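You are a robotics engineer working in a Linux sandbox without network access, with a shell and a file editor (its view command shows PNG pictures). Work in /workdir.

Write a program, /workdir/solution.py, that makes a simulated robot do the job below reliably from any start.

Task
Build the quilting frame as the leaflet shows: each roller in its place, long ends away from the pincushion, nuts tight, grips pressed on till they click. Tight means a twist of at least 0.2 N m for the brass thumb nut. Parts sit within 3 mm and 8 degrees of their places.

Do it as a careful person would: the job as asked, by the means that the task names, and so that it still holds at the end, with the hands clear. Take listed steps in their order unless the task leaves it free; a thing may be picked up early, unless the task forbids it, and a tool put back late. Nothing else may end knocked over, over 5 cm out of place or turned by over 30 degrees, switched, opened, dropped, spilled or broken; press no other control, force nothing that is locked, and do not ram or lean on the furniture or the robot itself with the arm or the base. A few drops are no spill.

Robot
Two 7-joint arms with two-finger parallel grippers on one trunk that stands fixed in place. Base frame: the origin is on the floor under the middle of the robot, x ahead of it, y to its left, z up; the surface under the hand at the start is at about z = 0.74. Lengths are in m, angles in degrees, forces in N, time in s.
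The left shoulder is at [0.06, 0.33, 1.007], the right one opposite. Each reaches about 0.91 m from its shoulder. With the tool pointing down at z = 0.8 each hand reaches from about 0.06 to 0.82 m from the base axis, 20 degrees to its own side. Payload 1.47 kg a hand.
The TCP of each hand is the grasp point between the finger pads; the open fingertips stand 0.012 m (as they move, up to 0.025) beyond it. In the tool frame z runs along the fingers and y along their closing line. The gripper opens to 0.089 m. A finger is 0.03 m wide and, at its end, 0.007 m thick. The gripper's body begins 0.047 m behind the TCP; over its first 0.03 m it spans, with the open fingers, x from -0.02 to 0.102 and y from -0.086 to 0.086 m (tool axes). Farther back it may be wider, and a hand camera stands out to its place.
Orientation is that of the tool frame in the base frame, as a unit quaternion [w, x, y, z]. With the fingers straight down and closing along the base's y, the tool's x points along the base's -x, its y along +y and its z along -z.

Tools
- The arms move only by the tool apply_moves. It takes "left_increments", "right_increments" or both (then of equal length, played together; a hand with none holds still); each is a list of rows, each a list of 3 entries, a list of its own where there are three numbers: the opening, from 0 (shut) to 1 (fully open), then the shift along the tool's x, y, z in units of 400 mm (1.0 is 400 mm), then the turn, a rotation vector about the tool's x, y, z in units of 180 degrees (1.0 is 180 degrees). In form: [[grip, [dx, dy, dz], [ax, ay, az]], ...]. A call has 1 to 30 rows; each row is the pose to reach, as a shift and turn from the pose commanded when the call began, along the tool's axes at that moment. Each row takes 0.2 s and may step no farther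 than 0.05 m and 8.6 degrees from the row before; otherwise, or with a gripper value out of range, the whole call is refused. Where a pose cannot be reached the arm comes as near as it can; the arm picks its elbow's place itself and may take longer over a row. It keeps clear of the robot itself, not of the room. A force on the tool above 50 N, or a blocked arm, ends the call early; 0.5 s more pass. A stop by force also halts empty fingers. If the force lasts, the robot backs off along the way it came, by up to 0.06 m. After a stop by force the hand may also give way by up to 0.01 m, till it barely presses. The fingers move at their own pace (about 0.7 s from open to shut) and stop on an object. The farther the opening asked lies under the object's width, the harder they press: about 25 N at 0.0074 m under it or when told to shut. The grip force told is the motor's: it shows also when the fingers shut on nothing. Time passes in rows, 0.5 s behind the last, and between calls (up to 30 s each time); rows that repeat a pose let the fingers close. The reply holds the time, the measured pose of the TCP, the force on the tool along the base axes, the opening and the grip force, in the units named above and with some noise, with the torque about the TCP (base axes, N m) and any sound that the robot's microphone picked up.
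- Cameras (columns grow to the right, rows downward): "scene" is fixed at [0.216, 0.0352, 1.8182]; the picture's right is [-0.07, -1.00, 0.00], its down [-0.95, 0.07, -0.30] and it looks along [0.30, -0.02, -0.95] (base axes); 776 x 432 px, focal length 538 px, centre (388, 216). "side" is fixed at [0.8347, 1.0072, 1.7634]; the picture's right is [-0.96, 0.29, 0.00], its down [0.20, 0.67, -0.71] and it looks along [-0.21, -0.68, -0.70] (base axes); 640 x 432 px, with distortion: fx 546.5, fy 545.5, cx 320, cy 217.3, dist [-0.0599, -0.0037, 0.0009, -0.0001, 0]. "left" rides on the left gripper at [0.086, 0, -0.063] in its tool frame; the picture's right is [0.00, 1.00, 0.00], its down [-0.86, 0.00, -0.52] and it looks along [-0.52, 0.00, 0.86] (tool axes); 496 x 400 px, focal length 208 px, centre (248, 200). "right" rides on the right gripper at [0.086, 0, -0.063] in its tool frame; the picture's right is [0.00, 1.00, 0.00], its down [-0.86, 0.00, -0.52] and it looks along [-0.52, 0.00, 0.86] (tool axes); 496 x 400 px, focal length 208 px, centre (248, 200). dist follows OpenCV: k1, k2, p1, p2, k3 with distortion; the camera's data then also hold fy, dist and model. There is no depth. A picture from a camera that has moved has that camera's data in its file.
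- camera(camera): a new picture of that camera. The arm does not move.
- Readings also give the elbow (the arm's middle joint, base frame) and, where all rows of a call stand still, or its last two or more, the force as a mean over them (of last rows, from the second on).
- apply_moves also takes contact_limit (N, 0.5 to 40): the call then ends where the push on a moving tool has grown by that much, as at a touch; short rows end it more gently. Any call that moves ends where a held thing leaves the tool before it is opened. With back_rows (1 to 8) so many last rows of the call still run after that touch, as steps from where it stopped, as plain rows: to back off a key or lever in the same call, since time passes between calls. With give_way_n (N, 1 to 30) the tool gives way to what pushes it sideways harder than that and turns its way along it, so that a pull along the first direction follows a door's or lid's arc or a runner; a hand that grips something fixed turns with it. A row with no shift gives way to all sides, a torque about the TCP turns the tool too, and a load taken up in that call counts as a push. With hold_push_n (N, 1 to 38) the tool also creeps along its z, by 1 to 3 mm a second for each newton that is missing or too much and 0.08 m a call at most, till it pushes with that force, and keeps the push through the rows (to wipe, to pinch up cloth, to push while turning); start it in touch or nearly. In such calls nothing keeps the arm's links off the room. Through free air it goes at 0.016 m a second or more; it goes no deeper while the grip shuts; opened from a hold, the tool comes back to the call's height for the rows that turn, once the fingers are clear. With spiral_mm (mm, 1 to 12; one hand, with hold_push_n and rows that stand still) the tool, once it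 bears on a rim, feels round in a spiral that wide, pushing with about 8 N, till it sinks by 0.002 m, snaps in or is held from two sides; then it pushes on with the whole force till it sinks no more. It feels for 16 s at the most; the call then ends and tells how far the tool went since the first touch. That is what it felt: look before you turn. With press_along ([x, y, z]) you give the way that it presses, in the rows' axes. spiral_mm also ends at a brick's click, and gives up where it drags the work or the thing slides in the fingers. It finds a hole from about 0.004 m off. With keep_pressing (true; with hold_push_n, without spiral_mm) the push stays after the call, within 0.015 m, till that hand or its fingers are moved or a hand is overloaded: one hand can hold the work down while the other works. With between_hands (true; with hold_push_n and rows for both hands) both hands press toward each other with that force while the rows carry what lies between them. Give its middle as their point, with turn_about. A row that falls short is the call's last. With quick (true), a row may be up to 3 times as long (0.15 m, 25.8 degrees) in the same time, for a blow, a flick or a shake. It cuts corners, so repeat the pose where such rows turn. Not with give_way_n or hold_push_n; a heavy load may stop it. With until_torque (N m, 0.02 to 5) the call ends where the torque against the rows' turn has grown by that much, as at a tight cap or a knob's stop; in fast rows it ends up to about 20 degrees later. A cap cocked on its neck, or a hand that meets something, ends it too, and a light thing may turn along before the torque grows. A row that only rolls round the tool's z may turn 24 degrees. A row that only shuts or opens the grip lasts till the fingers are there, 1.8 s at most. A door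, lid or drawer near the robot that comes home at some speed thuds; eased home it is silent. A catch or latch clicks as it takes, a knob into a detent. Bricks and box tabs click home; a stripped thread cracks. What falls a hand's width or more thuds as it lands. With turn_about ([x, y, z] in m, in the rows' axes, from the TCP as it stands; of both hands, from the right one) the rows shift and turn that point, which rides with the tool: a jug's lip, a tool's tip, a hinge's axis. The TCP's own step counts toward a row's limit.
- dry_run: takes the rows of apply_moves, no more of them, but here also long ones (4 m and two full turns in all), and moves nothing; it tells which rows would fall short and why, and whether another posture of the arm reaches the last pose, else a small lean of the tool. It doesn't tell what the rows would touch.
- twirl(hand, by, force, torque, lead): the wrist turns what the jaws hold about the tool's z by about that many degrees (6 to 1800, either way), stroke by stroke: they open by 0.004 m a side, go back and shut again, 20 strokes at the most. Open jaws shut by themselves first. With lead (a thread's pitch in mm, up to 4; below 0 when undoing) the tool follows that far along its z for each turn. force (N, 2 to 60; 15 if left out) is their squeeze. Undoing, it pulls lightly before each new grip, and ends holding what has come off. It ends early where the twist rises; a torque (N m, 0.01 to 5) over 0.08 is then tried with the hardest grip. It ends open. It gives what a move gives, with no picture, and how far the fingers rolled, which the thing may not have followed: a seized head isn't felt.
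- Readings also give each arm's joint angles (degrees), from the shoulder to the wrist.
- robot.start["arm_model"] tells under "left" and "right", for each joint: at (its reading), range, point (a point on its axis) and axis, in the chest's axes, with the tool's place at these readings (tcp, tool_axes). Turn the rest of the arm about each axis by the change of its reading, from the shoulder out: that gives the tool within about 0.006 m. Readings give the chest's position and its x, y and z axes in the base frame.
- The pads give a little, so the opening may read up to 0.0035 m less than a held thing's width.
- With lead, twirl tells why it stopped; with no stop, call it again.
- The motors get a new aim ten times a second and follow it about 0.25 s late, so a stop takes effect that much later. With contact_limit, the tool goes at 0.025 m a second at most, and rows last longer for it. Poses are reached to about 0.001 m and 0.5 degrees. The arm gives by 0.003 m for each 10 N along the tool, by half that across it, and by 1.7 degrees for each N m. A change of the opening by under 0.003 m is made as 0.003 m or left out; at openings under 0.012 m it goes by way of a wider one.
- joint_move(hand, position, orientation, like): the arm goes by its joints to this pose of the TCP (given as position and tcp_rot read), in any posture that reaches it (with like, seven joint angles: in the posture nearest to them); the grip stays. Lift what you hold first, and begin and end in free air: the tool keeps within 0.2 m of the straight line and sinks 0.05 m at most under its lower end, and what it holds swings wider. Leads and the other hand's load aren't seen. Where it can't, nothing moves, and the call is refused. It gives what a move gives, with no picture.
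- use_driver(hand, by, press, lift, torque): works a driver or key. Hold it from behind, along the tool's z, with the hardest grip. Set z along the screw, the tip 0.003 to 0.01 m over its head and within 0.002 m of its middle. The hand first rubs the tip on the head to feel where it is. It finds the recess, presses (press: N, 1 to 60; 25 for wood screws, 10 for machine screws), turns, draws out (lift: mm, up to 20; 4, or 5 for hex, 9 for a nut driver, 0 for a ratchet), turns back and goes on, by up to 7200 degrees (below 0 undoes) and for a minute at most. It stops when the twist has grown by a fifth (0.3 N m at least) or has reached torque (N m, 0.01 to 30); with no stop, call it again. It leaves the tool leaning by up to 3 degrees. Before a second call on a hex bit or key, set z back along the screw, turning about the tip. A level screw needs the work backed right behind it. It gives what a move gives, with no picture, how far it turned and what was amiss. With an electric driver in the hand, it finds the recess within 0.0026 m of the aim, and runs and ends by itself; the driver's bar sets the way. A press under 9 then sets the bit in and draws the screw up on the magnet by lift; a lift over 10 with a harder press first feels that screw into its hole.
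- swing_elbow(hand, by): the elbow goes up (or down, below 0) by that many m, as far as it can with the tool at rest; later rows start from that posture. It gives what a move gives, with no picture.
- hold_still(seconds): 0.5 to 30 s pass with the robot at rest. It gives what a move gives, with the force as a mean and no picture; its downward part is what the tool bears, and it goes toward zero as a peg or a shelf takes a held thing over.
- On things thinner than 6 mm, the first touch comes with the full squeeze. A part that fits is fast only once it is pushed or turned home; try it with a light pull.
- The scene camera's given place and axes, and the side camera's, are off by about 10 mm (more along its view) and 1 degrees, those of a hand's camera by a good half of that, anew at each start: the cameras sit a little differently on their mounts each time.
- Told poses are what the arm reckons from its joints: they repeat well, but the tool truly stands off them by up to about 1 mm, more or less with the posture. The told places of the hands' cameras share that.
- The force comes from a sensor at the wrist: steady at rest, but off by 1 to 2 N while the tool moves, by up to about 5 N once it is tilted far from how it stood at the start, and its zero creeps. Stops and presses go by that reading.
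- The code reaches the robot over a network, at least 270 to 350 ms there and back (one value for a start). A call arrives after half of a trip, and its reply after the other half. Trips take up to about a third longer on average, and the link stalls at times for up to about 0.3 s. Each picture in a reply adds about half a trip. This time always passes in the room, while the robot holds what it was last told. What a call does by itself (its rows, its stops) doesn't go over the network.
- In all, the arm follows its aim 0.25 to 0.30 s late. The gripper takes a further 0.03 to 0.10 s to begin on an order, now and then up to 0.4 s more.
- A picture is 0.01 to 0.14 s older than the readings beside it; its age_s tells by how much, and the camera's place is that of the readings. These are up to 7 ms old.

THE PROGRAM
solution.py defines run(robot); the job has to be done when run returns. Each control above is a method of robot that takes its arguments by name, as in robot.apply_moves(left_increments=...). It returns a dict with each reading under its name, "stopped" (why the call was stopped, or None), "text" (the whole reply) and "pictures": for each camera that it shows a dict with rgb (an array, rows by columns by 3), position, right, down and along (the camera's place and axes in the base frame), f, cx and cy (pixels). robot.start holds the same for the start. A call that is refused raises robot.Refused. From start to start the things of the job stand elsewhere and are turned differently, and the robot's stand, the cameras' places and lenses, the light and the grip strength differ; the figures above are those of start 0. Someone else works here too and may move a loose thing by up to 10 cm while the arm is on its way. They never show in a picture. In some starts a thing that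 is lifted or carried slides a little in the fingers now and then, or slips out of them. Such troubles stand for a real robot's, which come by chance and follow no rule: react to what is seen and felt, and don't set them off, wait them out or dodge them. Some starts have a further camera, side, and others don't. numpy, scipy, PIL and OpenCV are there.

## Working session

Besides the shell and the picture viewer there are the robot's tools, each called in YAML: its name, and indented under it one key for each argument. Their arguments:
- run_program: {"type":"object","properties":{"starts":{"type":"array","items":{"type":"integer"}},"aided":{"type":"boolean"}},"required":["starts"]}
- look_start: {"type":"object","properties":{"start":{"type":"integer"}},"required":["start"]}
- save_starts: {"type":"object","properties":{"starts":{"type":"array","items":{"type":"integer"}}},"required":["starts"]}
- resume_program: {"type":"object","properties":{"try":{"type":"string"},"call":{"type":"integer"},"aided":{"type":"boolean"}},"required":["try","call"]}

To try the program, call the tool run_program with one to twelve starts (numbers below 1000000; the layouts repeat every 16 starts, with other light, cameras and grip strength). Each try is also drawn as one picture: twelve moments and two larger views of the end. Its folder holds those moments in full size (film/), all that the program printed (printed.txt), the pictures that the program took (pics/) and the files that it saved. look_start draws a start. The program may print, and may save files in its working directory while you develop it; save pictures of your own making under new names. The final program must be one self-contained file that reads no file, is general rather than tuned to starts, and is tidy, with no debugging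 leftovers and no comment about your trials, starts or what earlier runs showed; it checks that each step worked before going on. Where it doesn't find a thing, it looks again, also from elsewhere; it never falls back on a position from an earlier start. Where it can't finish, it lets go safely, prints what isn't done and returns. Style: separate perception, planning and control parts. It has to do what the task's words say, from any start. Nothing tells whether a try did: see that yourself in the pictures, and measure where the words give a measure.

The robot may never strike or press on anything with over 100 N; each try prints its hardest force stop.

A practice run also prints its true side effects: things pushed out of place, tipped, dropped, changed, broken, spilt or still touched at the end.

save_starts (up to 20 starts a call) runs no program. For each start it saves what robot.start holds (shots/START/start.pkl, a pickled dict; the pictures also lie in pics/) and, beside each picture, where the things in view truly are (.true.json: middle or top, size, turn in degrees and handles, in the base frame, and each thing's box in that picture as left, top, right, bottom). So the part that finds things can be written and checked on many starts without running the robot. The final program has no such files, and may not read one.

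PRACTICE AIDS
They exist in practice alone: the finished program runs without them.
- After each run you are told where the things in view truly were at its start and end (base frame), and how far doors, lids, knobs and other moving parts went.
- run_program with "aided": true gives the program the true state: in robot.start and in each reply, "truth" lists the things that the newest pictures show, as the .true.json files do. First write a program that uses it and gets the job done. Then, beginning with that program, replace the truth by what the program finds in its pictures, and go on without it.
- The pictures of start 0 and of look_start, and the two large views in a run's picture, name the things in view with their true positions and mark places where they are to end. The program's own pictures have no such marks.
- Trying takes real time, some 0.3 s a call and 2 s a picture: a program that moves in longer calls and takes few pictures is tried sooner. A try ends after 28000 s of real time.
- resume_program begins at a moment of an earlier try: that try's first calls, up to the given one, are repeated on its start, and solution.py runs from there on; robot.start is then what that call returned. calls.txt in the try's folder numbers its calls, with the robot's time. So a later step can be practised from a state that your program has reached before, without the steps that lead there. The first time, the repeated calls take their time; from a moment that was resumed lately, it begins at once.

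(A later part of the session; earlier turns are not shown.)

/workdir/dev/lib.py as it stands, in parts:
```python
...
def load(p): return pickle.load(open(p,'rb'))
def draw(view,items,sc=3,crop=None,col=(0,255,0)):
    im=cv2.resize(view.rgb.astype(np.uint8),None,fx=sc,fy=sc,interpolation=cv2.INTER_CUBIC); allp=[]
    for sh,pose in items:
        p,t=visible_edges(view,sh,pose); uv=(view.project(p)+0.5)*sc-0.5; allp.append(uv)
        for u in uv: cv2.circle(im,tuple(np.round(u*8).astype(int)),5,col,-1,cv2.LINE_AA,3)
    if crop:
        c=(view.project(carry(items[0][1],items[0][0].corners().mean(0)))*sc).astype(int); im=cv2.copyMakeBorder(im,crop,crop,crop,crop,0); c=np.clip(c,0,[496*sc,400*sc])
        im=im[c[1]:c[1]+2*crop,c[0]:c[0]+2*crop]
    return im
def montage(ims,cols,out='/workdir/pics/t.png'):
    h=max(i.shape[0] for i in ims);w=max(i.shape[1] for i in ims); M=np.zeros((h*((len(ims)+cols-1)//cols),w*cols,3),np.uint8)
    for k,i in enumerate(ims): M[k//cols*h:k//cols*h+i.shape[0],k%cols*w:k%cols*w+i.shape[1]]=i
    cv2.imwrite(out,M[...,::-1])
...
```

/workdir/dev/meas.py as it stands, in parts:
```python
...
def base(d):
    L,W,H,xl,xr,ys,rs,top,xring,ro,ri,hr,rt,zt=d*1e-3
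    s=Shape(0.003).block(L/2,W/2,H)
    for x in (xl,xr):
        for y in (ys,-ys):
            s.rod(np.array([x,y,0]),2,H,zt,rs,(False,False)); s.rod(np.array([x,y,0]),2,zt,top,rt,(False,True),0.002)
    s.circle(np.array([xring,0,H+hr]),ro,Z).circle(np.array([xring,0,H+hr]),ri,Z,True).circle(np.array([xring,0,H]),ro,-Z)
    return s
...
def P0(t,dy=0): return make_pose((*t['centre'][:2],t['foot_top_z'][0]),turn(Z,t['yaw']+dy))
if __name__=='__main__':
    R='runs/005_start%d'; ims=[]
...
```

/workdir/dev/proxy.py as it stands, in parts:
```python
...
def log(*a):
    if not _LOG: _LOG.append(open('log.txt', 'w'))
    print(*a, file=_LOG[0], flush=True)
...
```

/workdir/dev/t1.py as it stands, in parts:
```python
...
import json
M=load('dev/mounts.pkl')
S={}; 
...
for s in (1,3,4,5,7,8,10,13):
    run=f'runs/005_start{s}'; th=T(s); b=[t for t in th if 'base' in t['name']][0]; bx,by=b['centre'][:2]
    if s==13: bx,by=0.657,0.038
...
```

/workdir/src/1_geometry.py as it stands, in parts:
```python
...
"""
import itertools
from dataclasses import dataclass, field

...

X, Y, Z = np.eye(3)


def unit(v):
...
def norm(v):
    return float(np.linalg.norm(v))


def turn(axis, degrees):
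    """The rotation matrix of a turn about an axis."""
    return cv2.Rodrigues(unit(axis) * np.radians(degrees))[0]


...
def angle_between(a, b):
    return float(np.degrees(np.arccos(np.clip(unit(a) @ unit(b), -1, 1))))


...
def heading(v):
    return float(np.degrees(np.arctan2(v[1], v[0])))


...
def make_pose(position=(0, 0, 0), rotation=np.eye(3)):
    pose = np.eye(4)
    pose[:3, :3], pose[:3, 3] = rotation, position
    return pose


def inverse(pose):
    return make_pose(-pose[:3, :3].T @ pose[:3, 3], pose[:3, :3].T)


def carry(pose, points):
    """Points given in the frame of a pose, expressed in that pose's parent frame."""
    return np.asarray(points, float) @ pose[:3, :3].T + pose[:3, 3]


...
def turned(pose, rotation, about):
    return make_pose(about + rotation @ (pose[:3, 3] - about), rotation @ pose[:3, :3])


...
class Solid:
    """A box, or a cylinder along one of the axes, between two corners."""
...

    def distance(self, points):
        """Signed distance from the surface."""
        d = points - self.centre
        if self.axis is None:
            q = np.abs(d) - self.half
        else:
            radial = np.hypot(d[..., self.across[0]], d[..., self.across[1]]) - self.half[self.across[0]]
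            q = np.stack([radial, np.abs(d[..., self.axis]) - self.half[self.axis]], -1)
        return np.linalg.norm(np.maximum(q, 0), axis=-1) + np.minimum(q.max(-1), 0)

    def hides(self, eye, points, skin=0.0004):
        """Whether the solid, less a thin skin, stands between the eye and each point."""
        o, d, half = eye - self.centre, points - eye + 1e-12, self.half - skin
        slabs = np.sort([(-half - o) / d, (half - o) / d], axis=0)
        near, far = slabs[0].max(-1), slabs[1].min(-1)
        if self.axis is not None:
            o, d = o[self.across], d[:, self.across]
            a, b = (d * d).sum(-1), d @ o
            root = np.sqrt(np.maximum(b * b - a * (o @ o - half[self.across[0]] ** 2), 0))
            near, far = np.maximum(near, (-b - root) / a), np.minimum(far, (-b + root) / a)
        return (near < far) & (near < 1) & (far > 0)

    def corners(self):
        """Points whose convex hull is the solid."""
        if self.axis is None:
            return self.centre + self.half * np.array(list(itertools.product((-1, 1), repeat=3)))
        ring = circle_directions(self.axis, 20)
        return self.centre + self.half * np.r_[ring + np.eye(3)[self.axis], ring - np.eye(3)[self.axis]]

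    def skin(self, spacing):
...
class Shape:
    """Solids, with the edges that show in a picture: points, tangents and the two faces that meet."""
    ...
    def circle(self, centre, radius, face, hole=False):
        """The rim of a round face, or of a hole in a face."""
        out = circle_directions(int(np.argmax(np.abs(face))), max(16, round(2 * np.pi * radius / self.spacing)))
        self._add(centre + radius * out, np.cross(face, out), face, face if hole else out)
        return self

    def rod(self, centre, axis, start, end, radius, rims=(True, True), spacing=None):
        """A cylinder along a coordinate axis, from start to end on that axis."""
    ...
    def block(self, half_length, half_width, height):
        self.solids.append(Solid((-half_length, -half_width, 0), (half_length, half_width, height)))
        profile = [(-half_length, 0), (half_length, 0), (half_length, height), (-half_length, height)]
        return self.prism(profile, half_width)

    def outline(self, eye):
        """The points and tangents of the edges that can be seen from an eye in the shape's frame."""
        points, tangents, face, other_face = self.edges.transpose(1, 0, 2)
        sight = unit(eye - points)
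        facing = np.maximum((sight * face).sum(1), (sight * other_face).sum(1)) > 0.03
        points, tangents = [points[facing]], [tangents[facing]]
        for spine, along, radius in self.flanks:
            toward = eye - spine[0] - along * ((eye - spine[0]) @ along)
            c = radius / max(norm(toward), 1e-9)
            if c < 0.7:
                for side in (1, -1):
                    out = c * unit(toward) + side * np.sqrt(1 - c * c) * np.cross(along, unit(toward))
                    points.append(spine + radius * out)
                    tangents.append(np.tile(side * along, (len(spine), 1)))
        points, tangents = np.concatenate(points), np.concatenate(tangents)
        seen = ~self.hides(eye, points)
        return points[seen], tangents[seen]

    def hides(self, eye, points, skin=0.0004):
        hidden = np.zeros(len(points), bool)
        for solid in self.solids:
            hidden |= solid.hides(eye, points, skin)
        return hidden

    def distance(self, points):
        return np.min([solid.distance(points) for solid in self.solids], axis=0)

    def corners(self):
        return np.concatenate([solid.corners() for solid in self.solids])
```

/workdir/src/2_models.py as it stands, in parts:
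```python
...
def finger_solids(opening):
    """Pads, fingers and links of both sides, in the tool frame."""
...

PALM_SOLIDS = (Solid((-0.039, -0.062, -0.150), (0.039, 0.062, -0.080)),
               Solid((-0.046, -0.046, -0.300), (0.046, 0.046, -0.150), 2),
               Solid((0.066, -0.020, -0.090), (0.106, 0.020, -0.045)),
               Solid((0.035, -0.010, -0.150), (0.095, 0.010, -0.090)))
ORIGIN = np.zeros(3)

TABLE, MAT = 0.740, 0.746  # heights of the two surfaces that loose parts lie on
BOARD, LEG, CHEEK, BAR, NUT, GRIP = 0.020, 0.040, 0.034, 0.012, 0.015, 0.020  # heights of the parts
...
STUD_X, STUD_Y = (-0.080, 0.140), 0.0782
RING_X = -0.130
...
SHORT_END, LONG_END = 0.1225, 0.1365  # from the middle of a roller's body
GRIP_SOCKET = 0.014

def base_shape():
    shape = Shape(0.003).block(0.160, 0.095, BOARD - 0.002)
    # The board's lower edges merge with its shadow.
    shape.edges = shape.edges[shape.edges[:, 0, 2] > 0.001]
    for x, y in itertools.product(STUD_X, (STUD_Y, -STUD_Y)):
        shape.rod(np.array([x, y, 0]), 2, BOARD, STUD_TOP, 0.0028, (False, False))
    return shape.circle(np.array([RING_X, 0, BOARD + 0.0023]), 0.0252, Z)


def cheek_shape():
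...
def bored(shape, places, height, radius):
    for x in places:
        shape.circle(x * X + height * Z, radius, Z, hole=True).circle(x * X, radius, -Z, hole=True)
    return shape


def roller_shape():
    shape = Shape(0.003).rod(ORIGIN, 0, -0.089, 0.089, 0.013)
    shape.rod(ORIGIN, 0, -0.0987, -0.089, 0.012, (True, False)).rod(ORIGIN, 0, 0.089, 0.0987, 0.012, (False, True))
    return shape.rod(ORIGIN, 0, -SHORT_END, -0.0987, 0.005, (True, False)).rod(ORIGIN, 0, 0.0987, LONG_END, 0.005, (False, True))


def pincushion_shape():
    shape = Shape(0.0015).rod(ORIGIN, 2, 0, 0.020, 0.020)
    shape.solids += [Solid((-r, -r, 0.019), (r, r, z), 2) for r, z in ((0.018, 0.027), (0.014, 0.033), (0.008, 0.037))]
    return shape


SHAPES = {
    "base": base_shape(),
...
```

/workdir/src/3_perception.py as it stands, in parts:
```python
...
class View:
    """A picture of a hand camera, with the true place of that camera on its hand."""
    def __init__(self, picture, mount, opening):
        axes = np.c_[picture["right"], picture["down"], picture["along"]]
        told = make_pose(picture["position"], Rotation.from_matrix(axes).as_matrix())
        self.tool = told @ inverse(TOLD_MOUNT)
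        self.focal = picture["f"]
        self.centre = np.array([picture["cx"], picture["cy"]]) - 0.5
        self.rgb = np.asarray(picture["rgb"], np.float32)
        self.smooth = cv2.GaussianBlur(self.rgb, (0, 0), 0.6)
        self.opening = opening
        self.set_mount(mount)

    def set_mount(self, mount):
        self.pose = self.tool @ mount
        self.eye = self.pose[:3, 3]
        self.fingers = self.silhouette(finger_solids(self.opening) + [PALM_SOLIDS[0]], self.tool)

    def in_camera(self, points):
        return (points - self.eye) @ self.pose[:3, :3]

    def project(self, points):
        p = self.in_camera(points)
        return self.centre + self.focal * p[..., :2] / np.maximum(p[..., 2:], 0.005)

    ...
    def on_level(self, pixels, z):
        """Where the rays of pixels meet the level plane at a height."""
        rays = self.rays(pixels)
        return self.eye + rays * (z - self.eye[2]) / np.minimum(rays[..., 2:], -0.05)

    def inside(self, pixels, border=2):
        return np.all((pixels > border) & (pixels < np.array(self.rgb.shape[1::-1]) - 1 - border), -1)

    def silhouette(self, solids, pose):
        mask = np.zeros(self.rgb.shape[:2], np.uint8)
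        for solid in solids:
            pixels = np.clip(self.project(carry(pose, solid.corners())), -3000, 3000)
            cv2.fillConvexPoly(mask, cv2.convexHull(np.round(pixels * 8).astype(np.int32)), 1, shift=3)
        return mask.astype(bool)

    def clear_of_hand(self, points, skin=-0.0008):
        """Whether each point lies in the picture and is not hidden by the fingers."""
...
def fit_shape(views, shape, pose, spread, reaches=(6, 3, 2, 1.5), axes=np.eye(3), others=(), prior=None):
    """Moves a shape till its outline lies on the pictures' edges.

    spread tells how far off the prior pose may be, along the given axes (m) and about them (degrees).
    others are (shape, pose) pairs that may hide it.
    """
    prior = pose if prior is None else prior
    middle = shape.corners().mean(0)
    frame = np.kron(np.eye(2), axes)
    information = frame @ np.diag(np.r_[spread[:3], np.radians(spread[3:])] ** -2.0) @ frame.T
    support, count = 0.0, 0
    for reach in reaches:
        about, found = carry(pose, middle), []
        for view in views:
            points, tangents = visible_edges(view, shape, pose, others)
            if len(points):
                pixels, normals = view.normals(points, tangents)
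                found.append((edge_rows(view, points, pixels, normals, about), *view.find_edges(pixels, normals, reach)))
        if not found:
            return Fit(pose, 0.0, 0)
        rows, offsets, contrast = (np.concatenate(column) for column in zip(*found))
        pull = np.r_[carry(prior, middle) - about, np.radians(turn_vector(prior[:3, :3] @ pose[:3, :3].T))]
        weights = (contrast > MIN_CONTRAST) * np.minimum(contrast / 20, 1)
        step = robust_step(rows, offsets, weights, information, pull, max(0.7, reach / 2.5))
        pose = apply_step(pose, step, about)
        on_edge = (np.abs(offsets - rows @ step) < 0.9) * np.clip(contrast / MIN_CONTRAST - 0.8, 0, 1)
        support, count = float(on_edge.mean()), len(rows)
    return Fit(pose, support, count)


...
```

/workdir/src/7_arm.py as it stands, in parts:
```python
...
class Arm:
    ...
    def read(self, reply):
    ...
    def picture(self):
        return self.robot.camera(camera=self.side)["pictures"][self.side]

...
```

View /workdir/pics/t.png

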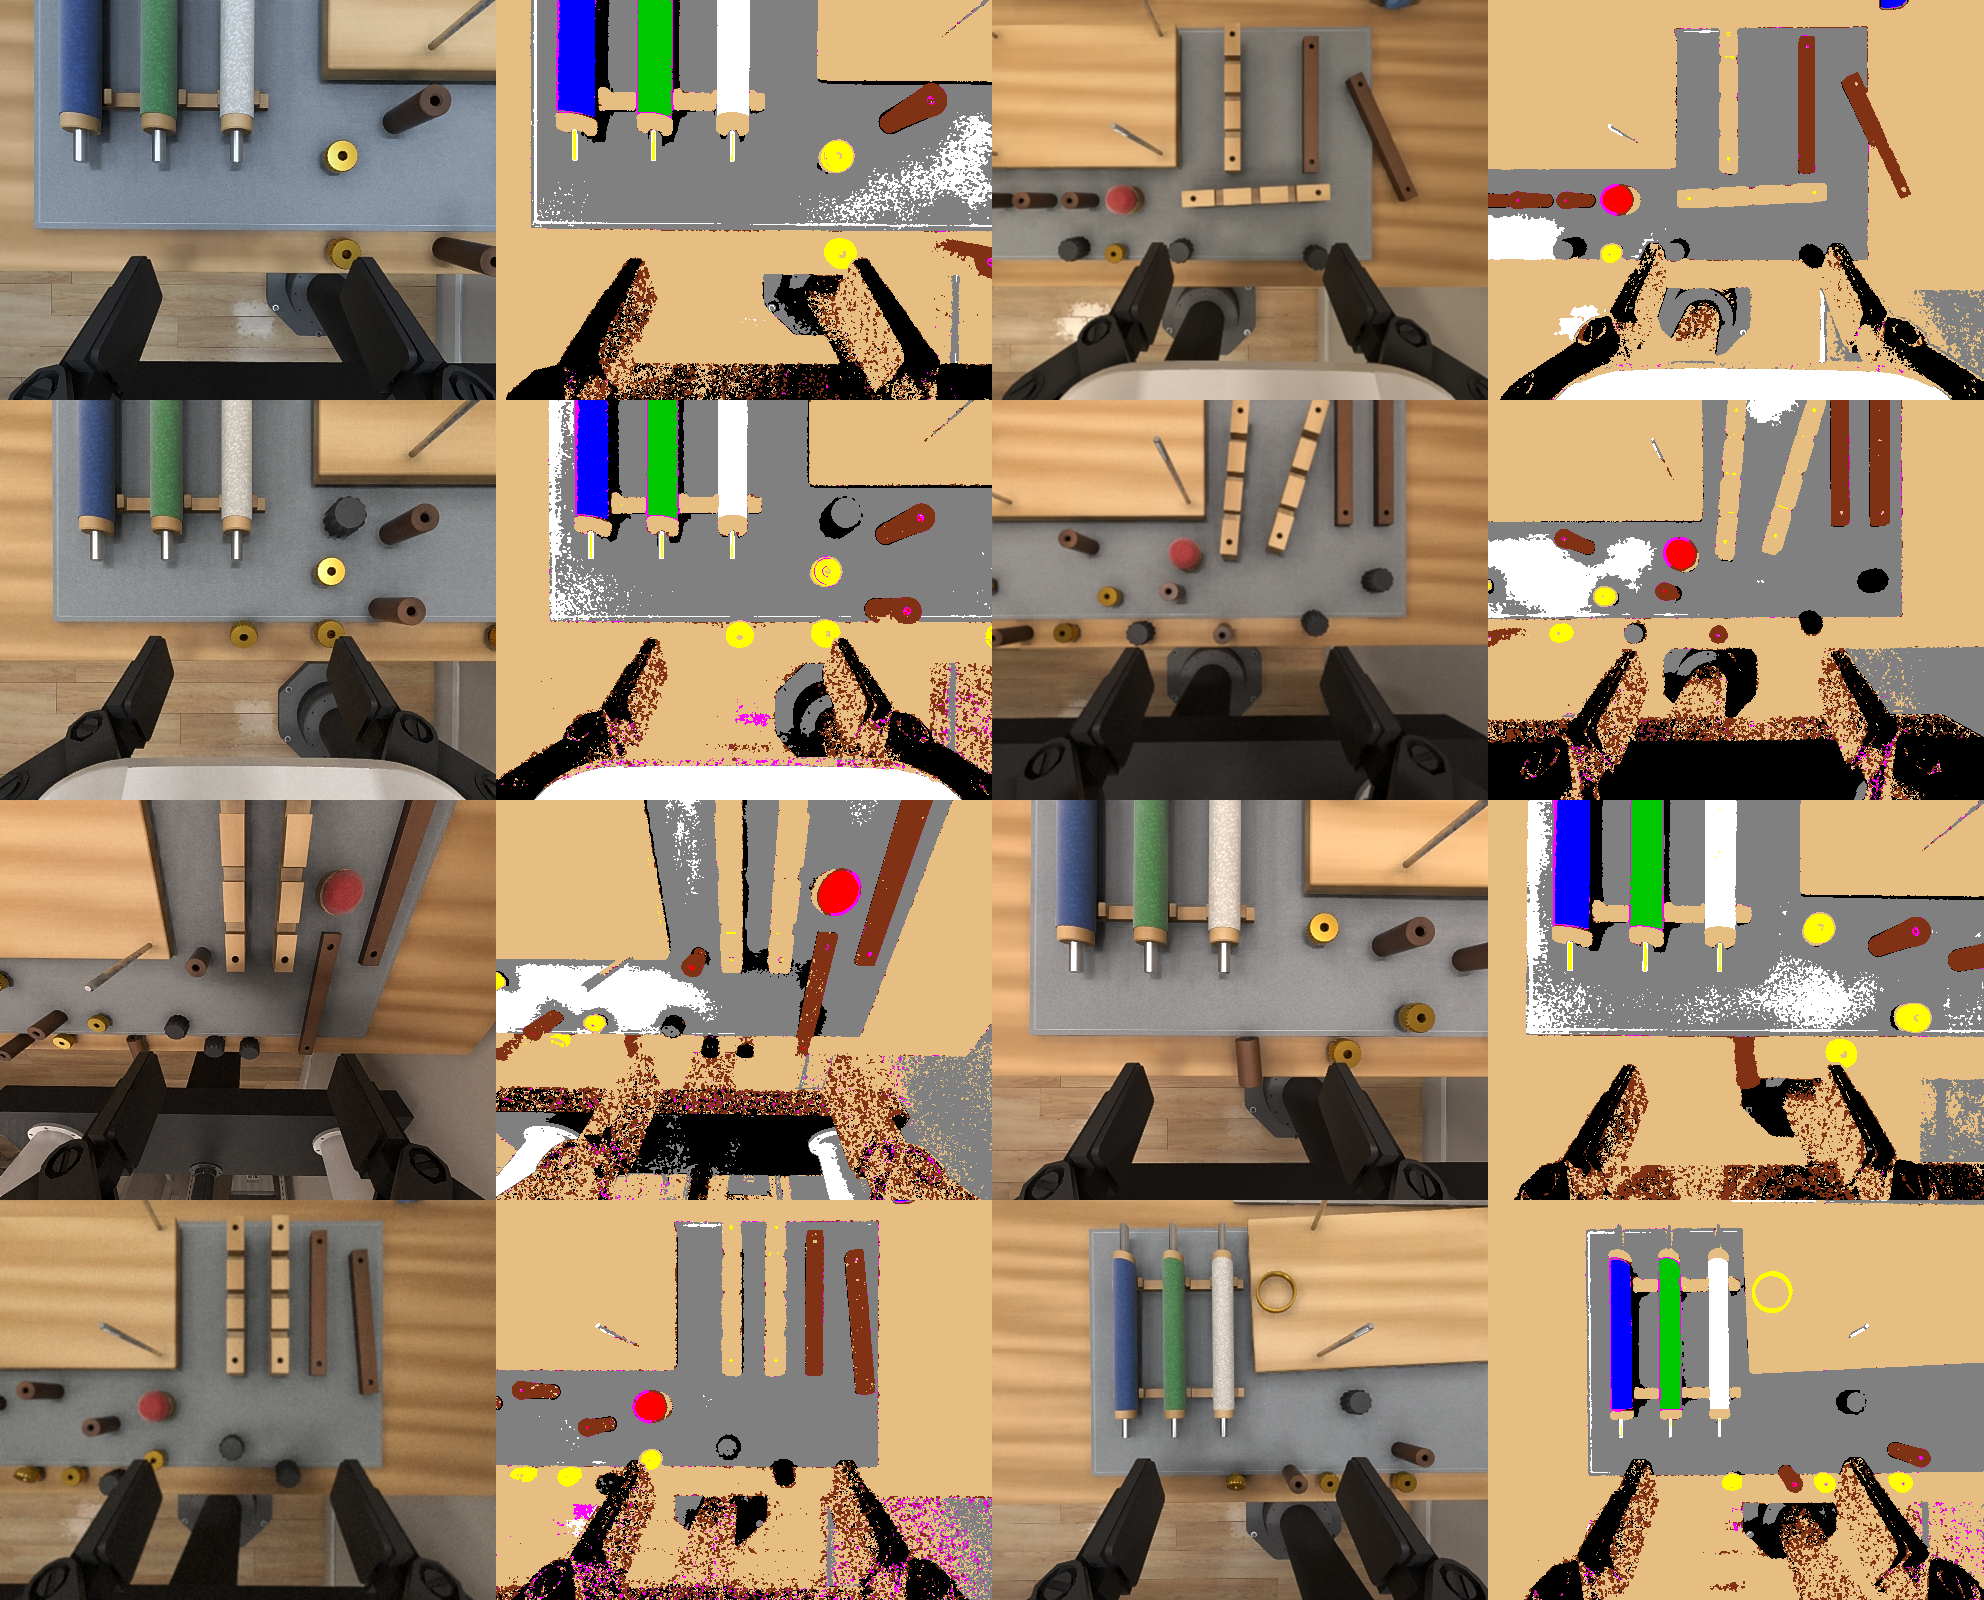

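```bash
cd /workdir; python - <<'E'
s=open('src/1_geometry.py').read()
s=s.replace('''    def outline(self, eye):''','''    def include(self, other, pose):
        """Adds another shape, at a pose that keeps its axes along the axes of this one."""
        rotation = np.round(pose[:3, :3])
        self.edges = np.r_[self.edges, other.edges @ rotation.T + np.outer((1, 0, 0, 0), pose[:3, 3])]
        self.flanks += [(carry(pose, spine), rotation @ along, radius) for spine, along, radius in other.flanks]
        for solid in other.solids:
            axis = None if solid.axis is None else int(np.argmax(np.abs(rotation[:, solid.axis])))
            self.solids.append(Solid(carry(pose, solid.centre - solid.half), carry(pose, solid.centre + solid.half), axis))
        return self

    def outline(self, eye):''')
s=s.replace('''    def distance(self, points):
        return np.min([solid.distance(points) for solid in self.solids], axis=0)

    def corners(self):
        return np.concatenate([solid.corners() for solid in self.solids])
''','''    def corners(self):
        return np.concatenate([solid.corners for solid in self.solids])

    def middle(self):
        corners = self.corners()
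        return (corners.min(0) + corners.max(0)) / 2
''')
a=s.index('    def distance(self, points):\n        """Signed'); b=s.index('    def hides(self, eye, points, skin=0.0004):\n        """Whether')
s=s[:a]+s[b:]
s=s.replace('''    def corners(self):
        """Points whose convex hull''','''    @functools.cached_property
    def corners(self):
        """Points whose convex hull''')
s=s.replace('import itertools\n','import functools\nimport itertools\n')
open('src/1_geometry.py','w').write(s)

s=open('src/2_models.py').read()
s=s.replace('''PALM_SOLIDS = (Solid((-0.039, -0.062, -0.150), (0.039, 0.062, -0.080)),
               Solid((-0.046, -0.046, -0.300), (0.046, 0.046, -0.150), 2),
               Solid((0.066, -0.020, -0.090), (0.106, 0.020, -0.045)),
               Solid((0.035, -0.010, -0.150), (0.095, 0.010, -0.090)))
ORIGIN = np.zeros(3)
''','''HOUSING = Solid((-0.039, -0.062, -0.150), (0.039, 0.062, -0.080))
PALM_SOLIDS = (HOUSING, Solid((-0.020, -0.045, -0.085), (0.020, 0.045, -0.047)),
               Solid((-0.046, -0.046, -0.250), (0.046, 0.046, -0.150), 2),
               Solid((0.066, -0.020, -0.090), (0.106, 0.020, -0.045)),
               Solid((0.035, -0.010, -0.150), (0.095, 0.010, -0.090)))
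''')
s=s.replace('GRIP_SOCKET = 0.014','ROLLER_X, GRIP_SOCKET = 0.030, 0.0115\nMAT_HALF = np.array([0.160, 0.410])\nBOARD_HALF = np.array([0.160, 0.095])')
s=s.replace("shape = Shape(0.003).block(0.160, 0.095, BOARD - 0.002)","shape = Shape(0.003).block(*BOARD_HALF, BOARD - 0.002)")
s=s[:s.index('SHAPES = {')]+'''def rack_shape():
    shape = Shape()
    shape.solids = [Solid((x - 0.008, -0.090, -0.021), (x + 0.008, 0.090, 0)) for x in (-0.060, 0.060)]
    return shape


@dataclass(frozen=True)
class Rest:
    """A way for a part to lie."""
    rotation: np.ndarray
    period: float = 360  # the turn about the vertical after which it looks the same; 0 for any turn
    leaning: bool = False
    lift: float = 0.0  # the height of what it lies on


@dataclass(frozen=True, eq=False)
class Kind:
    """A kind of part. Its z axis is up as it stands, and the jaws close on it along its y axis."""
    name: str
    count: int
    shape: Shape
    colour: str
    width: float
    bite: float  # the height of the point between the pads
    depth: float  # how far the fingertips should pass that point
    rests: tuple
    long: bool = False
    coloured: slice = field(default_factory=lambda: slice(None))  # which solids have the colour


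STANDING, ON_END = Rest(np.eye(3), 0), Rest(turn(Y, 180), 0)
FLAT, ON_SIDE = Rest(np.eye(3), 180), Rest(turn(X, 90))
BASE, RACK = base_shape(), rack_shape()
LEGS = Kind("leg", 4, bored(Shape(0.0012).rod(ORIGIN, 2, 0, LEG, 0.0108), [0], LEG, 0.0036), "walnut",
            0.0216, 0.029, 0.008, (STANDING, Rest(turn(Y, 90), 180)))
CHEEKS = Kind("cheek", 2, cheek_shape(), "beech", 0.020, 0.018, 0.009, (FLAT, ON_SIDE, Rest(turn(X, 180), 180)), True)
ROLLERS = tuple(Kind(f"{colour} roller", 1, roller_shape(), colour, 0.026, 0.0, 0.007,
                     (Rest(np.eye(3), lift=0.008), Rest(np.eye(3))), True, slice(1)) for colour in ("blue", "white", "green"))
BARS = Kind("bar", 2, bored(Shape().block(0.0925, 0.010, BAR), (STUD_Y, -STUD_Y), BAR, 0.0035), "walnut",
            0.020, 0.008, 0.005, (FLAT, Rest(turn(X, 90), 180)), True)
NUTS = Kind("nut", 4, bored(Shape(0.0012).rod(ORIGIN, 2, 0.005, NUT, 0.0125).rod(ORIGIN, 2, 0, 0.005, 0.008, (True, False)), [0], NUT, 0.0034),
            "brass", 0.0256, 0.010, 0.007, (STANDING, ON_END, Rest(turn(Y, 90)), Rest(turn(Y, 44), leaning=True), Rest(turn(Y, 22), leaning=True)))
GRIPS = Kind("grip", 3, Shape(0.0015).rod(ORIGIN, 2, 0, 0.018, 0.0158).circle(ORIGIN, 0.005, -Z, hole=True), "black",
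             0.0316, 0.013, 0.006, (STANDING, ON_END, Rest(turn(Y, 90))))
PINCUSHION = Kind("pincushion", 1, pincushion_shape(), "red", 0.040, 0.014, 0.006, (STANDING, Rest(turn(Y, 90))), coloured=slice(1, None))
KINDS = ROLLERS + (CHEEKS, BARS, PINCUSHION, LEGS, NUTS, GRIPS)
'''
open('src/2_models.py','w').write(s)
s=open('src/1_geometry.py').read()
s=s.replace("X, Y, Z = np.eye(3)\n","X, Y, Z = np.eye(3)\nORIGIN = np.zeros(3)\n")
open('src/1_geometry.py','w').write(s)

s=open('src/3_perception.py').read()
s=s.replace('[PALM_SOLIDS[0]]','[HOUSING]').replace('solid.corners()','solid.corners').replace('middle = shape.corners().mean(0)','middle = shape.middle()')
s=s.replace('''        self.opening = opening
        self.set_mount(mount)

    def set_mount(self, mount):
        self.pose''','''        self.opening = opening
        self.pose''')
s=s.replace('''        self.fingers = self.silhouette(finger_solids(self.opening) + [HOUSING], self.tool)
''','''        self.fingers = self.silhouette(finger_solids(opening) + [HOUSING], self.tool)
''')
s=s.replace('''    def inside(self, pixels, border=2):''','''    @functools.cached_property
    def on_mat_level(self):
        """For every pixel the point that it shows if that lies as high as the mat."""
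        return self.on_level(np.moveaxis(np.mgrid[:self.rgb.shape[0], :self.rgb.shape[1]][::-1], 0, -1), MAT)

    def inside(self, pixels, border=2):''')
open('src/3_perception.py','w').write(s)
E
cat > src/4_detection.py <<'E'


def mat_grey(view, region):
    """The colour of the mat: the middle of the nearly neutral pixels in a region of the picture."""
    pixels = view.smooth[region & ~view.fingers]
    tint = np.abs(np.diff(np.log(pixels + 4), axis=1))
    pixels = pixels[(tint[:, 0] < 0.17) & (tint[:, 1] < 0.2) & (pixels[:, 1] > 45)]
    return np.median(pixels, axis=0) if len(pixels) > 300 else np.full(3, 120.0)


def colour_classes(view, grey):
    """For each colour how much of it each pixel has. Colours are taken relative to the mat's grey."""
    levels = np.log((view.smooth + 4) / (grey + 4))
    red, yellow, light = levels[..., 0] - levels[..., 1], levels[..., 1] - levels[..., 2], levels[..., 1]
    neutral = (np.abs(red) < 0.11) & (np.abs(yellow) < 0.15)
    brass = (yellow > 0.6) & (red < 0.55) & (yellow > 1.7 * np.abs(red))
    classes = {
        "grey": neutral & (light > -0.8) & (light < 0.4),
        "white": neutral * np.clip((light - 0.05) / 0.3, 0, 1.5),
        "black": (np.abs(red) < 0.14) * (np.abs(yellow) < 0.2) * np.clip((-light - 0.1) / 0.6, 0, 2),
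        "beech": (red > 0.08) & (yellow > red) & ~brass,
        "walnut": (red > 0.11) & (red < 0.55) & (yellow < red) & (yellow > 0.1 * red) & (light < 0.15),
        "brass": brass | (view.smooth[..., 1] > 243),
        "red": (red > 0.45) & (yellow < 0.4 * red),
        "green": (red < -0.15) & (yellow > 0.13),
        "blue": (red < -0.08) & (yellow < -0.18),
    }
    return {name: np.float32(amount) for name, amount in classes.items()}


def grown(mask, pixels):
    return cv2.dilate(np.uint8(mask), cv2.getStructuringElement(cv2.MORPH_ELLIPSE, (2 * pixels + 1,) * 2)).astype(bool)


class Grid:
    """Square cells over a rectangle of the table, x down the rows and y along them."""

    def __init__(self, low, high, cell):
        self.low, self.cell = np.array(low[:2], float), cell
        self.size = np.ceil((np.array(high[:2]) - self.low) / cell).astype(int) + 1

    def points(self, z):
        xy = self.low + self.cell * np.moveaxis(np.mgrid[:self.size[0], :self.size[1]], 0, -1)
        return np.concatenate([xy, np.full(xy.shape[:2] + (1,), z)], -1)

    def cells(self, points):
        index = np.clip(np.rint((points[..., :2] - self.low) / self.cell).astype(int), 0, self.size - 1)
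        return index[..., 0], index[..., 1]

    def footprint(self, solids, pose):
        mask = np.zeros(self.size, np.uint8)
        for solid in solids:
            at = (carry(pose, solid.corners)[:, 1::-1] - self.low[::-1]) / self.cell
            cv2.fillConvexPoly(mask, cv2.convexHull(np.round(at * 8).astype(np.int32)), 1, shift=3)
        return mask.astype(bool)


def level_map(grid, z, sights):
    """Lays (view, amount of a colour, usable pixels) triples on a level plane: +1 for the colour, -1 against it."""
    points, total, weight = grid.points(z), 0, 0
    for view, amount, usable in sights:
        at = np.float32(np.clip(view.project(points), -9, 9999))
        seen = cv2.remap(np.float32(usable), at[..., 0], at[..., 1], cv2.INTER_NEAREST) / ((points - view.eye) ** 2).sum(-1) ** 2
        total, weight = total + seen * (2 * cv2.remap(amount, at[..., 0], at[..., 1], cv2.INTER_LINEAR) - 1), weight + seen
    return np.float32(total / np.maximum(weight, 1e-6))


def footprint_peaks(grid, evidence, solids, yaws, rim, count, least):
    """The places and turns at which a footprint has the most evidence inside and the least round it."""
    radius = grid.cell * np.ceil((max(np.linalg.norm(s.corners[:, :2], axis=1).max() for s in solids) + rim) / grid.cell)
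    patch, scores, masks = Grid((-radius, -radius), (radius - 1e-9, radius - 1e-9), grid.cell), [], []
    for yaw in yaws:
        inner = patch.footprint(solids, make_pose(ORIGIN, turn(Z, yaw)))
        outer = grown(inner, round(rim / grid.cell)) & ~inner
        scores.append(cv2.filter2D(evidence, -1, np.float32(inner / inner.sum() - outer / outer.sum()) / 2, borderType=cv2.BORDER_CONSTANT))
    best, best_yaw, peaks = np.max(scores, axis=0), np.argmax(scores, axis=0), []
    while len(peaks) < count and best.max() > least:
        cell = np.unravel_index(best.argmax(), best.shape)
        peaks.append((grid.low + grid.cell * np.array(cell), yaws[best_yaw[cell]], float(best[cell])))
        best[grown(grid.footprint(solids, make_pose((*peaks[-1][0], 0), turn(Z, peaks[-1][1]))), 2)] = -9
    return peaks


def silhouette_match(view, amount, usable, solids, pose):
    """How much more of a colour lies inside a silhouette than round it; less if much of it is hidden."""
    mask = view.silhouette(solids, pose)
    rim = max(2, round(0.004 * view.focal / max(0.05, view.in_camera(pose[:3, 3])[2])))
    x, y, w, h = cv2.boundingRect(np.uint8(mask))
    box = np.s_[max(0, y - rim):y + h + rim, max(0, x - rim):x + w + rim]
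    inner, amount, usable = mask[box], amount[box], usable[box]
    outer = grown(inner, rim) & ~inner & usable
    if (inner & usable).sum() < 25 or outer.sum() < 25:
        return 0.0
    return float(min(1, amount[inner & usable].mean() - amount[outer].mean()) * min(1, 1.5 * usable[inner].mean()))


@dataclass(eq=False)
class Part:
    kind: Kind
    pose: np.ndarray
    score: float = 0.0

    def middle(self):
        return carry(self.pose, self.kind.shape.middle())


ON_A_LEVEL = np.array([0.010, 0.010, 0.0005, 0.3, 0.3, 6])
ASKEW = np.array([0.010, 0.010, 0.003, 7, 7, 10])
FOUND = 0.55  # the least mean of silhouette match and edge support


class Scene:
    """What is known of the mat, the frame, the rollers' rack and the loose parts."""

    def __init__(self):
        self.mat = self.base = self.rack = None
        self.seated = []  # parts with their poses in the base's frame
        self.loose = []

    def frame(self):
        """The base with everything that has been put on it."""
        shape = Shape().include(BASE, np.eye(4))
        for part in self.seated:
            shape.include(part.kind.shape, part.pose)
        return shape

    def fixtures(self):
        return [(self.frame(), self.base)] + ([] if self.rack is None else [(RACK, self.rack)])

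    def over_mat(self, points, border=0.0):
        return np.all(np.abs(carry(inverse(self.mat), points)[..., :2]) < MAT_HALF + border, -1)

    def over_table(self, points, border=0.0):
        """The table ends a little in front of the mat, and the leaflet stands behind it."""
        local = carry(inverse(self.mat), points)
        return (local[..., 0] > -MAT_HALF[0] - 0.04 - border) & np.all(np.abs(local[..., :2]) < MAT_HALF + (0.1, 0.2), -1)

    def ground(self, points, border=0.0):
        """The height of the table, the mat or the board under each point."""
        over_board = np.all(np.abs(carry(inverse(self.base), points)[..., :2]) < BOARD_HALF + border, -1)
        return np.where(over_board, MAT + BOARD, np.where(self.over_mat(points, border), MAT, TABLE))

    def colours(self, view):
        if not hasattr(view, "colours"):
            points = view.on_mat_level
            region = np.all(np.abs(points[..., :2] - (0.55, 0)) < (0.18, 0.5), -1) if self.mat is None else self.over_mat(points)
            view.colours = colour_classes(view, mat_grey(view, region))
        return view.colours

    def find_mat(self, views):
        shape = Shape(0.005).block(*MAT_HALF, MAT - TABLE)
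        grid = Grid((0.15, -0.7), (1.05, 0.8), 0.005)
        evidence = level_map(grid, MAT, [(v, self.colours(v)["grey"], ~v.fingers) for v in views])
        peaks = footprint_peaks(grid, evidence, shape.solids, range(-9, 10, 3), 0.02, 1, 0.2)
        for xy, yaw, _ in peaks:
            shape.edges = shape.edges[shape.edges[:, 0, 2] > MAT - TABLE - 1e-6]
            self.mat = fit_shape(views, shape, make_pose((*xy, TABLE), turn(Z, yaw)), ON_A_LEVEL, (6, 4, 3)).pose
        return bool(peaks)

    def grid(self, cell):
        return Grid(self.mat[:2, 3] - MAT_HALF - (0.08, 0.2), self.mat[:2, 3] + MAT_HALF + (0.1, 0.2), cell)

    def find_base(self, views):
        """Finds the board as the place where the mat does not show, and its way round by the studs and the ring."""
        grid, frame = self.grid(0.005), self.frame()
        sights = [(v, 1 - self.colours(v)["grey"], ~v.fingers & self.over_mat(v.on_mat_level, -0.003)) for v in views]
        peaks = footprint_peaks(grid, level_map(grid, MAT + BOARD / 2, sights), BASE.solids[:1], range(0, 180, 4), 0.02, 2, 0.2)
        fits = [fit_shape(views, frame, make_pose((*xy, MAT), turn(Z, yaw + half)), ON_A_LEVEL, (10, 6, 4, 3, 2))
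                for xy, yaw, _ in peaks for half in (0, 180)]
        best = max(fits, key=lambda fit: fit.support, default=None)
        if best is None or best.support < 0.35:
            return False
        self.base = best.pose
        return True

    def usable(self, view, kind, parts):
        """The pixels that can tell of a part: not the hand, not another thing, not a background of its colour."""
        frame, points = self.frame(), view.on_mat_level
        covered = view.fingers | view.silhouette(frame.solids[1:] + [RING], self.base)
        for part in parts:
            covered |= view.silhouette(part.kind.shape.solids, part.pose)
        alike = ~self.over_table(points, -0.003)
        if kind.colour == "beech":
            alike = ~self.over_mat(points, -0.003) | grown(view.silhouette(frame.solids[:1], self.base), 1)
        if self.rack is not None:
            alike |= view.silhouette(RACK.solids, self.rack)
        return ~covered & ~(alike & (self.colours(view)[kind.colour] > 0.3) & (kind.colour in ("beech", "black", "white", "walnut")))

    def settled(self, view, kind, rest, yaw, point):
        """The pose in which a part lies on the ground with its middle on the ray from the camera through a point."""
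        solids, rotation = kind.shape.solids[kind.coloured], turn(Z, yaw) @ rest.rotation
        middle = np.concatenate([solid.corners for solid in solids]).mean(0)
        offsets = (np.r_[kind.shape.corners(), kind.shape.edges[::3, 0]] - middle) @ rotation.T
        for _ in range(2):
            z = (self.ground(point + offsets, -0.004) - offsets[:, 2]).max() + rest.lift
            point = view.eye + (point - view.eye) * (z - view.eye[2]) / (point[2] - view.eye[2])
        return make_pose(point - rotation @ middle, rotation)

    def identify(self, view, kind, point, yaw, others):
        """Tries each way that a part can lie near a point, and gives the one that fits the picture best."""
        amount, usable = self.colours(view)[kind.colour], self.usable(view, kind, others)
        hiding = self.fixtures() + [(p.kind.shape, p.pose) for p in others if norm(p.middle() - point) < 0.06 + 0.1 * (p.kind.long + kind.long)]

        def match(pose):
            return silhouette_match(view, amount, usable, kind.shape.solids[kind.coloured], pose)

        found = []
        for rest in kind.rests:
            yaws = yaw + np.arange(0, max(1, rest.period), 180 if kind.long else 22.5)
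            guesses = sorted((self.settled(view, kind, rest, a, point) for a in yaws), key=match, reverse=True)
            for pose in guesses[:2] + [turned(g, turn(Z, 180), carry(g, kind.shape.middle())) for g in guesses[:1] if len(guesses) > 8]:
                uneven = np.ptp(self.ground(carry(pose, kind.shape.corners()))) > 0
                spread = ASKEW if rest.leaning or (uneven and (kind.long or rest.period)) else ON_A_LEVEL
                fit = fit_shape([view], kind.shape, pose, spread, (6, 4, 2.5, 1.5, 1.5), others=hiding)
                if fit.count > 15 and not (rest.leaning and angle_between(fit.pose[:3, 2], Z) < 13):
                    found.append(Part(kind, fit.pose, (fit.support + match(fit.pose)) / 2 - 0.03 * (rest is not kind.rests[0])))
        return max(found, key=lambda part: part.score, default=None)

    def missing(self, kind):
        return kind.count - sum(part.kind is kind for part in self.seated + self.loose)

    def find_parts(self, views, kinds=KINDS):
        """Looks for the parts that are not accounted for."""
        grid = self.grid(0.003)
        for kind in kinds:
            if self.missing(kind) <= 0:
                continue
            solids, known = kind.shape.solids[kind.coloured], list(self.loose)
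            z = MAT + kind.rests[0].lift + np.mean([s.centre[2] for s in solids]) - kind.shape.corners()[:, 2].min()
            evidence = level_map(grid, z, [(v, self.colours(v)[kind.colour], self.usable(v, kind, known)) for v in views])
            for xy, yaw, _ in footprint_peaks(grid, evidence, solids, range(0, 180, 4) if kind.long else [0], 0.008, self.missing(kind) + 3, 0.25):
                point = np.array([*xy, z])
                corners = carry(make_pose(point - solids[0].centre, turn(Z, yaw)), solids[0].corners)
                for view in sorted(views, key=lambda v: norm(v.eye - point) / (v.clear_of_hand(corners).mean() ** 2 + 1e-3))[:2]:
                    part = self.identify(view, kind, point, yaw, self.loose) if self.missing(kind) > 0 else None
                    if part and part.score > FOUND and all(norm(part.middle() - p.middle()) > 0.015 for p in self.loose):
                        self.loose.append(part)
                        break
            rollers = [part for part in self.loose if part.kind in ROLLERS]
            if self.rack is None and len(rollers) == 3:
                self.rack = make_pose(np.mean([part.middle() for part in rollers], axis=0), rollers[0].pose[:3, :3])
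E
python - <<'E'
s=open('/workdir/src/2_models.py').read()
s=s.replace("BASE, RACK = base_shape(), rack_shape()\n","BASE, RACK = base_shape(), rack_shape()\nRING = Solid((RING_X - 0.026, -0.026, BOARD), (RING_X + 0.026, 0.026, BOARD + 0.005), 2)\n")
open('/workdir/src/2_models.py','w').write(s)
E
cat > dev/det.py <<'E'
exec(open('/workdir/dev/lib.py').read())
import json
def T(s):
    out={}
    for f in glob.glob(f'/workdir/shots/{s%16}/pics/*.true.json'):
        for t in json.load(open(f))['things']: out[(t['name'],tuple(t['centre']))]=t
    return list(out.values())
def report(sc,th):
    out=[]
    for p in sc.loose:
        k=p.kind.name.split()[-1]; c=[t for t in th if k in t['name']]; m=p.middle()
        t=min(c,key=lambda t:norm(m-t['centre'])) if c else None; tilt=angle_between(p.pose[:3,2],Z)
        if t is not None and norm(m-t['centre'])<0.02:
            e=(m-t['centre'])*1000; bad=norm(e)>5 or (k!='roller' and abs(min(tilt,180-tilt*(k=='leg'))-t['tilt'])>6)
            if bad or p.score<0.65: out.append(f"{p.kind.name} s{p.score:.2f} e{e.round(0)} tilt {tilt:.0f}/{t['tilt']}")
        elif k not in('grip','nut') or p.score<0.65 or tilt>3: out.append(f"{p.kind.name}? s{p.score:.2f} {m.round(3)} tilt {tilt:.0f}")
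    print('  missing',{k.name:sc.missing(k) for k in KINDS if sc.missing(k)},'; '.join(out))
if __name__=='__main__':
  M=load('dev/mounts.pkl'); ims=[]
  for s in map(int,sys.argv[1:]):
    run=f'runs/005_start{s}'; th=T(s); b=[t for t in th if 'base' in t['name']][0]
    V={n:View(load(f'{run}/{n}.pkl'),M[run,'left' if 'left' in n else 'right'],0.0888) for n in ('left0','right0','leftc0','leftc1','leftc2','rightc0','rightc1','left1','right1')}
    sc=Scene(); t0=time.time(); sc.find_mat([V['left0'],V['right0']]); t1=time.time(); sc.find_base([V['left0'],V['right0']]); t2=time.time()
    sc.find_parts(list(V.values())); t3=time.time()
    print(s,'mat',(sc.mat[:2,3]-b['centre'][:2]).round(4),round(heading(sc.mat[:3,0]),1),'base',(sc.base[:2,3]-b['centre'][:2]).round(4),round(heading(sc.base[:3,0])-b['yaw'],1),np.round([t1-t0,t2-t1,t3-t2],1))
    report(sc,th)
E
sed -i 's/items\[0\]\[0\].corners().mean(0)/items[0][0].middle()/' dev/lib.py
python dev/det.py 1 3 4 5 7 8 10 13
```

```text
1 mat [-0.06  -0.072] 0.1 base [-0.001 -0.   ] -0.1 [0.1 0.3 3.3]
  missing {} blue roller s0.77 e[ 4.  4. -6.] tilt 0/90; bar s0.72 e[-4.  2.  2.] tilt 0/7
3 mat [-0.059 -0.067] 0.3 base [ 0.    -0.001] -0.0 [0.1 0.3 3.3]
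  missing {} white roller s0.87 e[ 9. -1. -0.] tilt 0/90; nut s0.75 e[-1. -2. -4.] tilt 15/0; grip? s0.64 [0.451 0.069 0.755] tilt 0
4 mat [-0.06  -0.067] 0.3 base [-0. -0.] 0.0 [0.1 0.3 3.2]
  missing {} blue roller s0.76 e[ -5.   7. -13.] tilt 1/90; bar s0.87 e[ 2. -2. -6.] tilt 1/5; nut s0.79 e[ 1.  5. -7.] tilt 23/0; grip? s0.64 [ 0.464 -0.009  0.749] tilt 0
5 mat [-0.058  0.031] -0.1 base [0.002 0.   ] -0.0 [0.1 0.2 4.2]
  missing {'leg': 1, 'nut': 1} blue roller s0.73 e[ 1.  5. -8.] tilt 0/90; bar s0.87 e[ 2. -2. -6.] tilt 0/0
7 mat [-0.058  0.027] -0.3 base [ 0.002 -0.002] -0.1 [0.1 0.2 3.4]
  missing {'leg': 1} bar s0.89 e[ 2. -4. -6.] tilt 0/0; leg s0.64 e[-1. -1. -0.] tilt 0/0; leg s0.64 e[-1.  5.  0.] tilt 0/0; leg s0.67 e[ 6. -2. -0.] tilt 95/90; nut s0.75 e[-1. -5. -1.] tilt 45/3; nut s0.84 e[ 1. -2. -5.] tilt 0/0
8 mat [-0.06   0.029] 0.2 base [ 0.001 -0.003] -0.0 [0.1 0.2 3.2]
  missing {} bar s0.90 e[ 2. -4. -6.] tilt 0/0; leg s0.67 e[ 7. -1.  2.] tilt 94/90; leg s0.59 e[-0. -6. -9.] tilt 90/0; nut? s0.85 [0.334 0.004 0.747] tilt 25; nut s0.77 e[-0. -0.  1.] tilt 45/0
10 mat [-0.057  0.019] 0.1 base [ 0.001 -0.   ] -0.2 [0.1 0.3 3.3]
  missing {} white roller s0.85 e[ 8.  2. -8.] tilt 0/90; grip? s0.78 [ 0.378 -0.163  0.755] tilt 78
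13 mat [-0.073 -0.092] 0.1 base [ 0.    -0.001] 0.2 [0.1 0.3 3.4]
  missing {'leg': 1} blue roller s0.76 e[ 10.   7. -15.] tilt 2/90; bar s0.80 e[ 2. -5. -6.] tilt 2/180; pincushion s0.60 e[-2. -3. -0.] tilt 0/0; nut s0.83 e[-2. -0. -0.] tilt 20/4; nut s0.81 e[-2.  2. -3.] tilt 19/3; nut s0.73 e[-2. -1. -0.] tilt 20/45
```

```bash
cd /workdir; cat > /tmp/a.py <<'E'
exec(open('dev/det.py').read().split("if __name__")[0])
M=load('dev/mounts.pkl'); ims=[]
for s in (1,3,4,5,7,8,10,13):
    run=f'runs/005_start{s}'; th=T(s); b=[t for t in th if 'base' in t['name']][0]; bx,by=b['centre'][:2]
    V=[View(load(f'{run}/{n}.pkl'),M[run,'left' if 'left' in n else 'right'],0.0888) for n in ('left0','right0','left1','right1')]
    sc=Scene(); grid=Grid((bx-0.35,by-0.65),(bx+0.2,by+0.55),0.002)
    e=level_map(grid,MAT,[(v,sc.colours(v)['grey'],~v.fingers) for v in V])
    r=(e[:,120:500]>0).mean(1); c=(e[70:215]>0).mean(0)
    rr=np.nonzero(r[50:230]>0.25)[0]+50; cc=np.nonzero(c[60:]>0.5)[0]+60
    print(s,'x',rr[[0,-1]]*0.002-0.35,'y',cc[[0,-1]]*0.002-0.65, bx,by)
    ims.append(cv2.resize(np.uint8(np.dstack([e*127+128]*3)),None,fx=0.6,fy=0.6)[::-1,::-1])
montage(ims,4)
E
python /tmp/a.py
```

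```text
1 x [-0.224  0.102] y [-0.428  0.408] 0.557 0.088
3 x [-0.224  0.104] y [-0.428  0.408] 0.657 0.088
4 x [-0.224  0.102] y [-0.428  0.408] 0.707 0.138
5 x [-0.222  0.104] y [-0.426  0.408] 0.557 0.088
7 x [-0.222  0.104] y [-0.428  0.406] 0.607 0.138
8 x [-0.222  0.104] y [-0.428  0.404] 0.557 0.038
10 x [-0.222  0.104] y [-0.428  0.408] 0.607 0.138
13 x [-0.234  0.092] y [-0.462  0.372] 0.668 0.074
```

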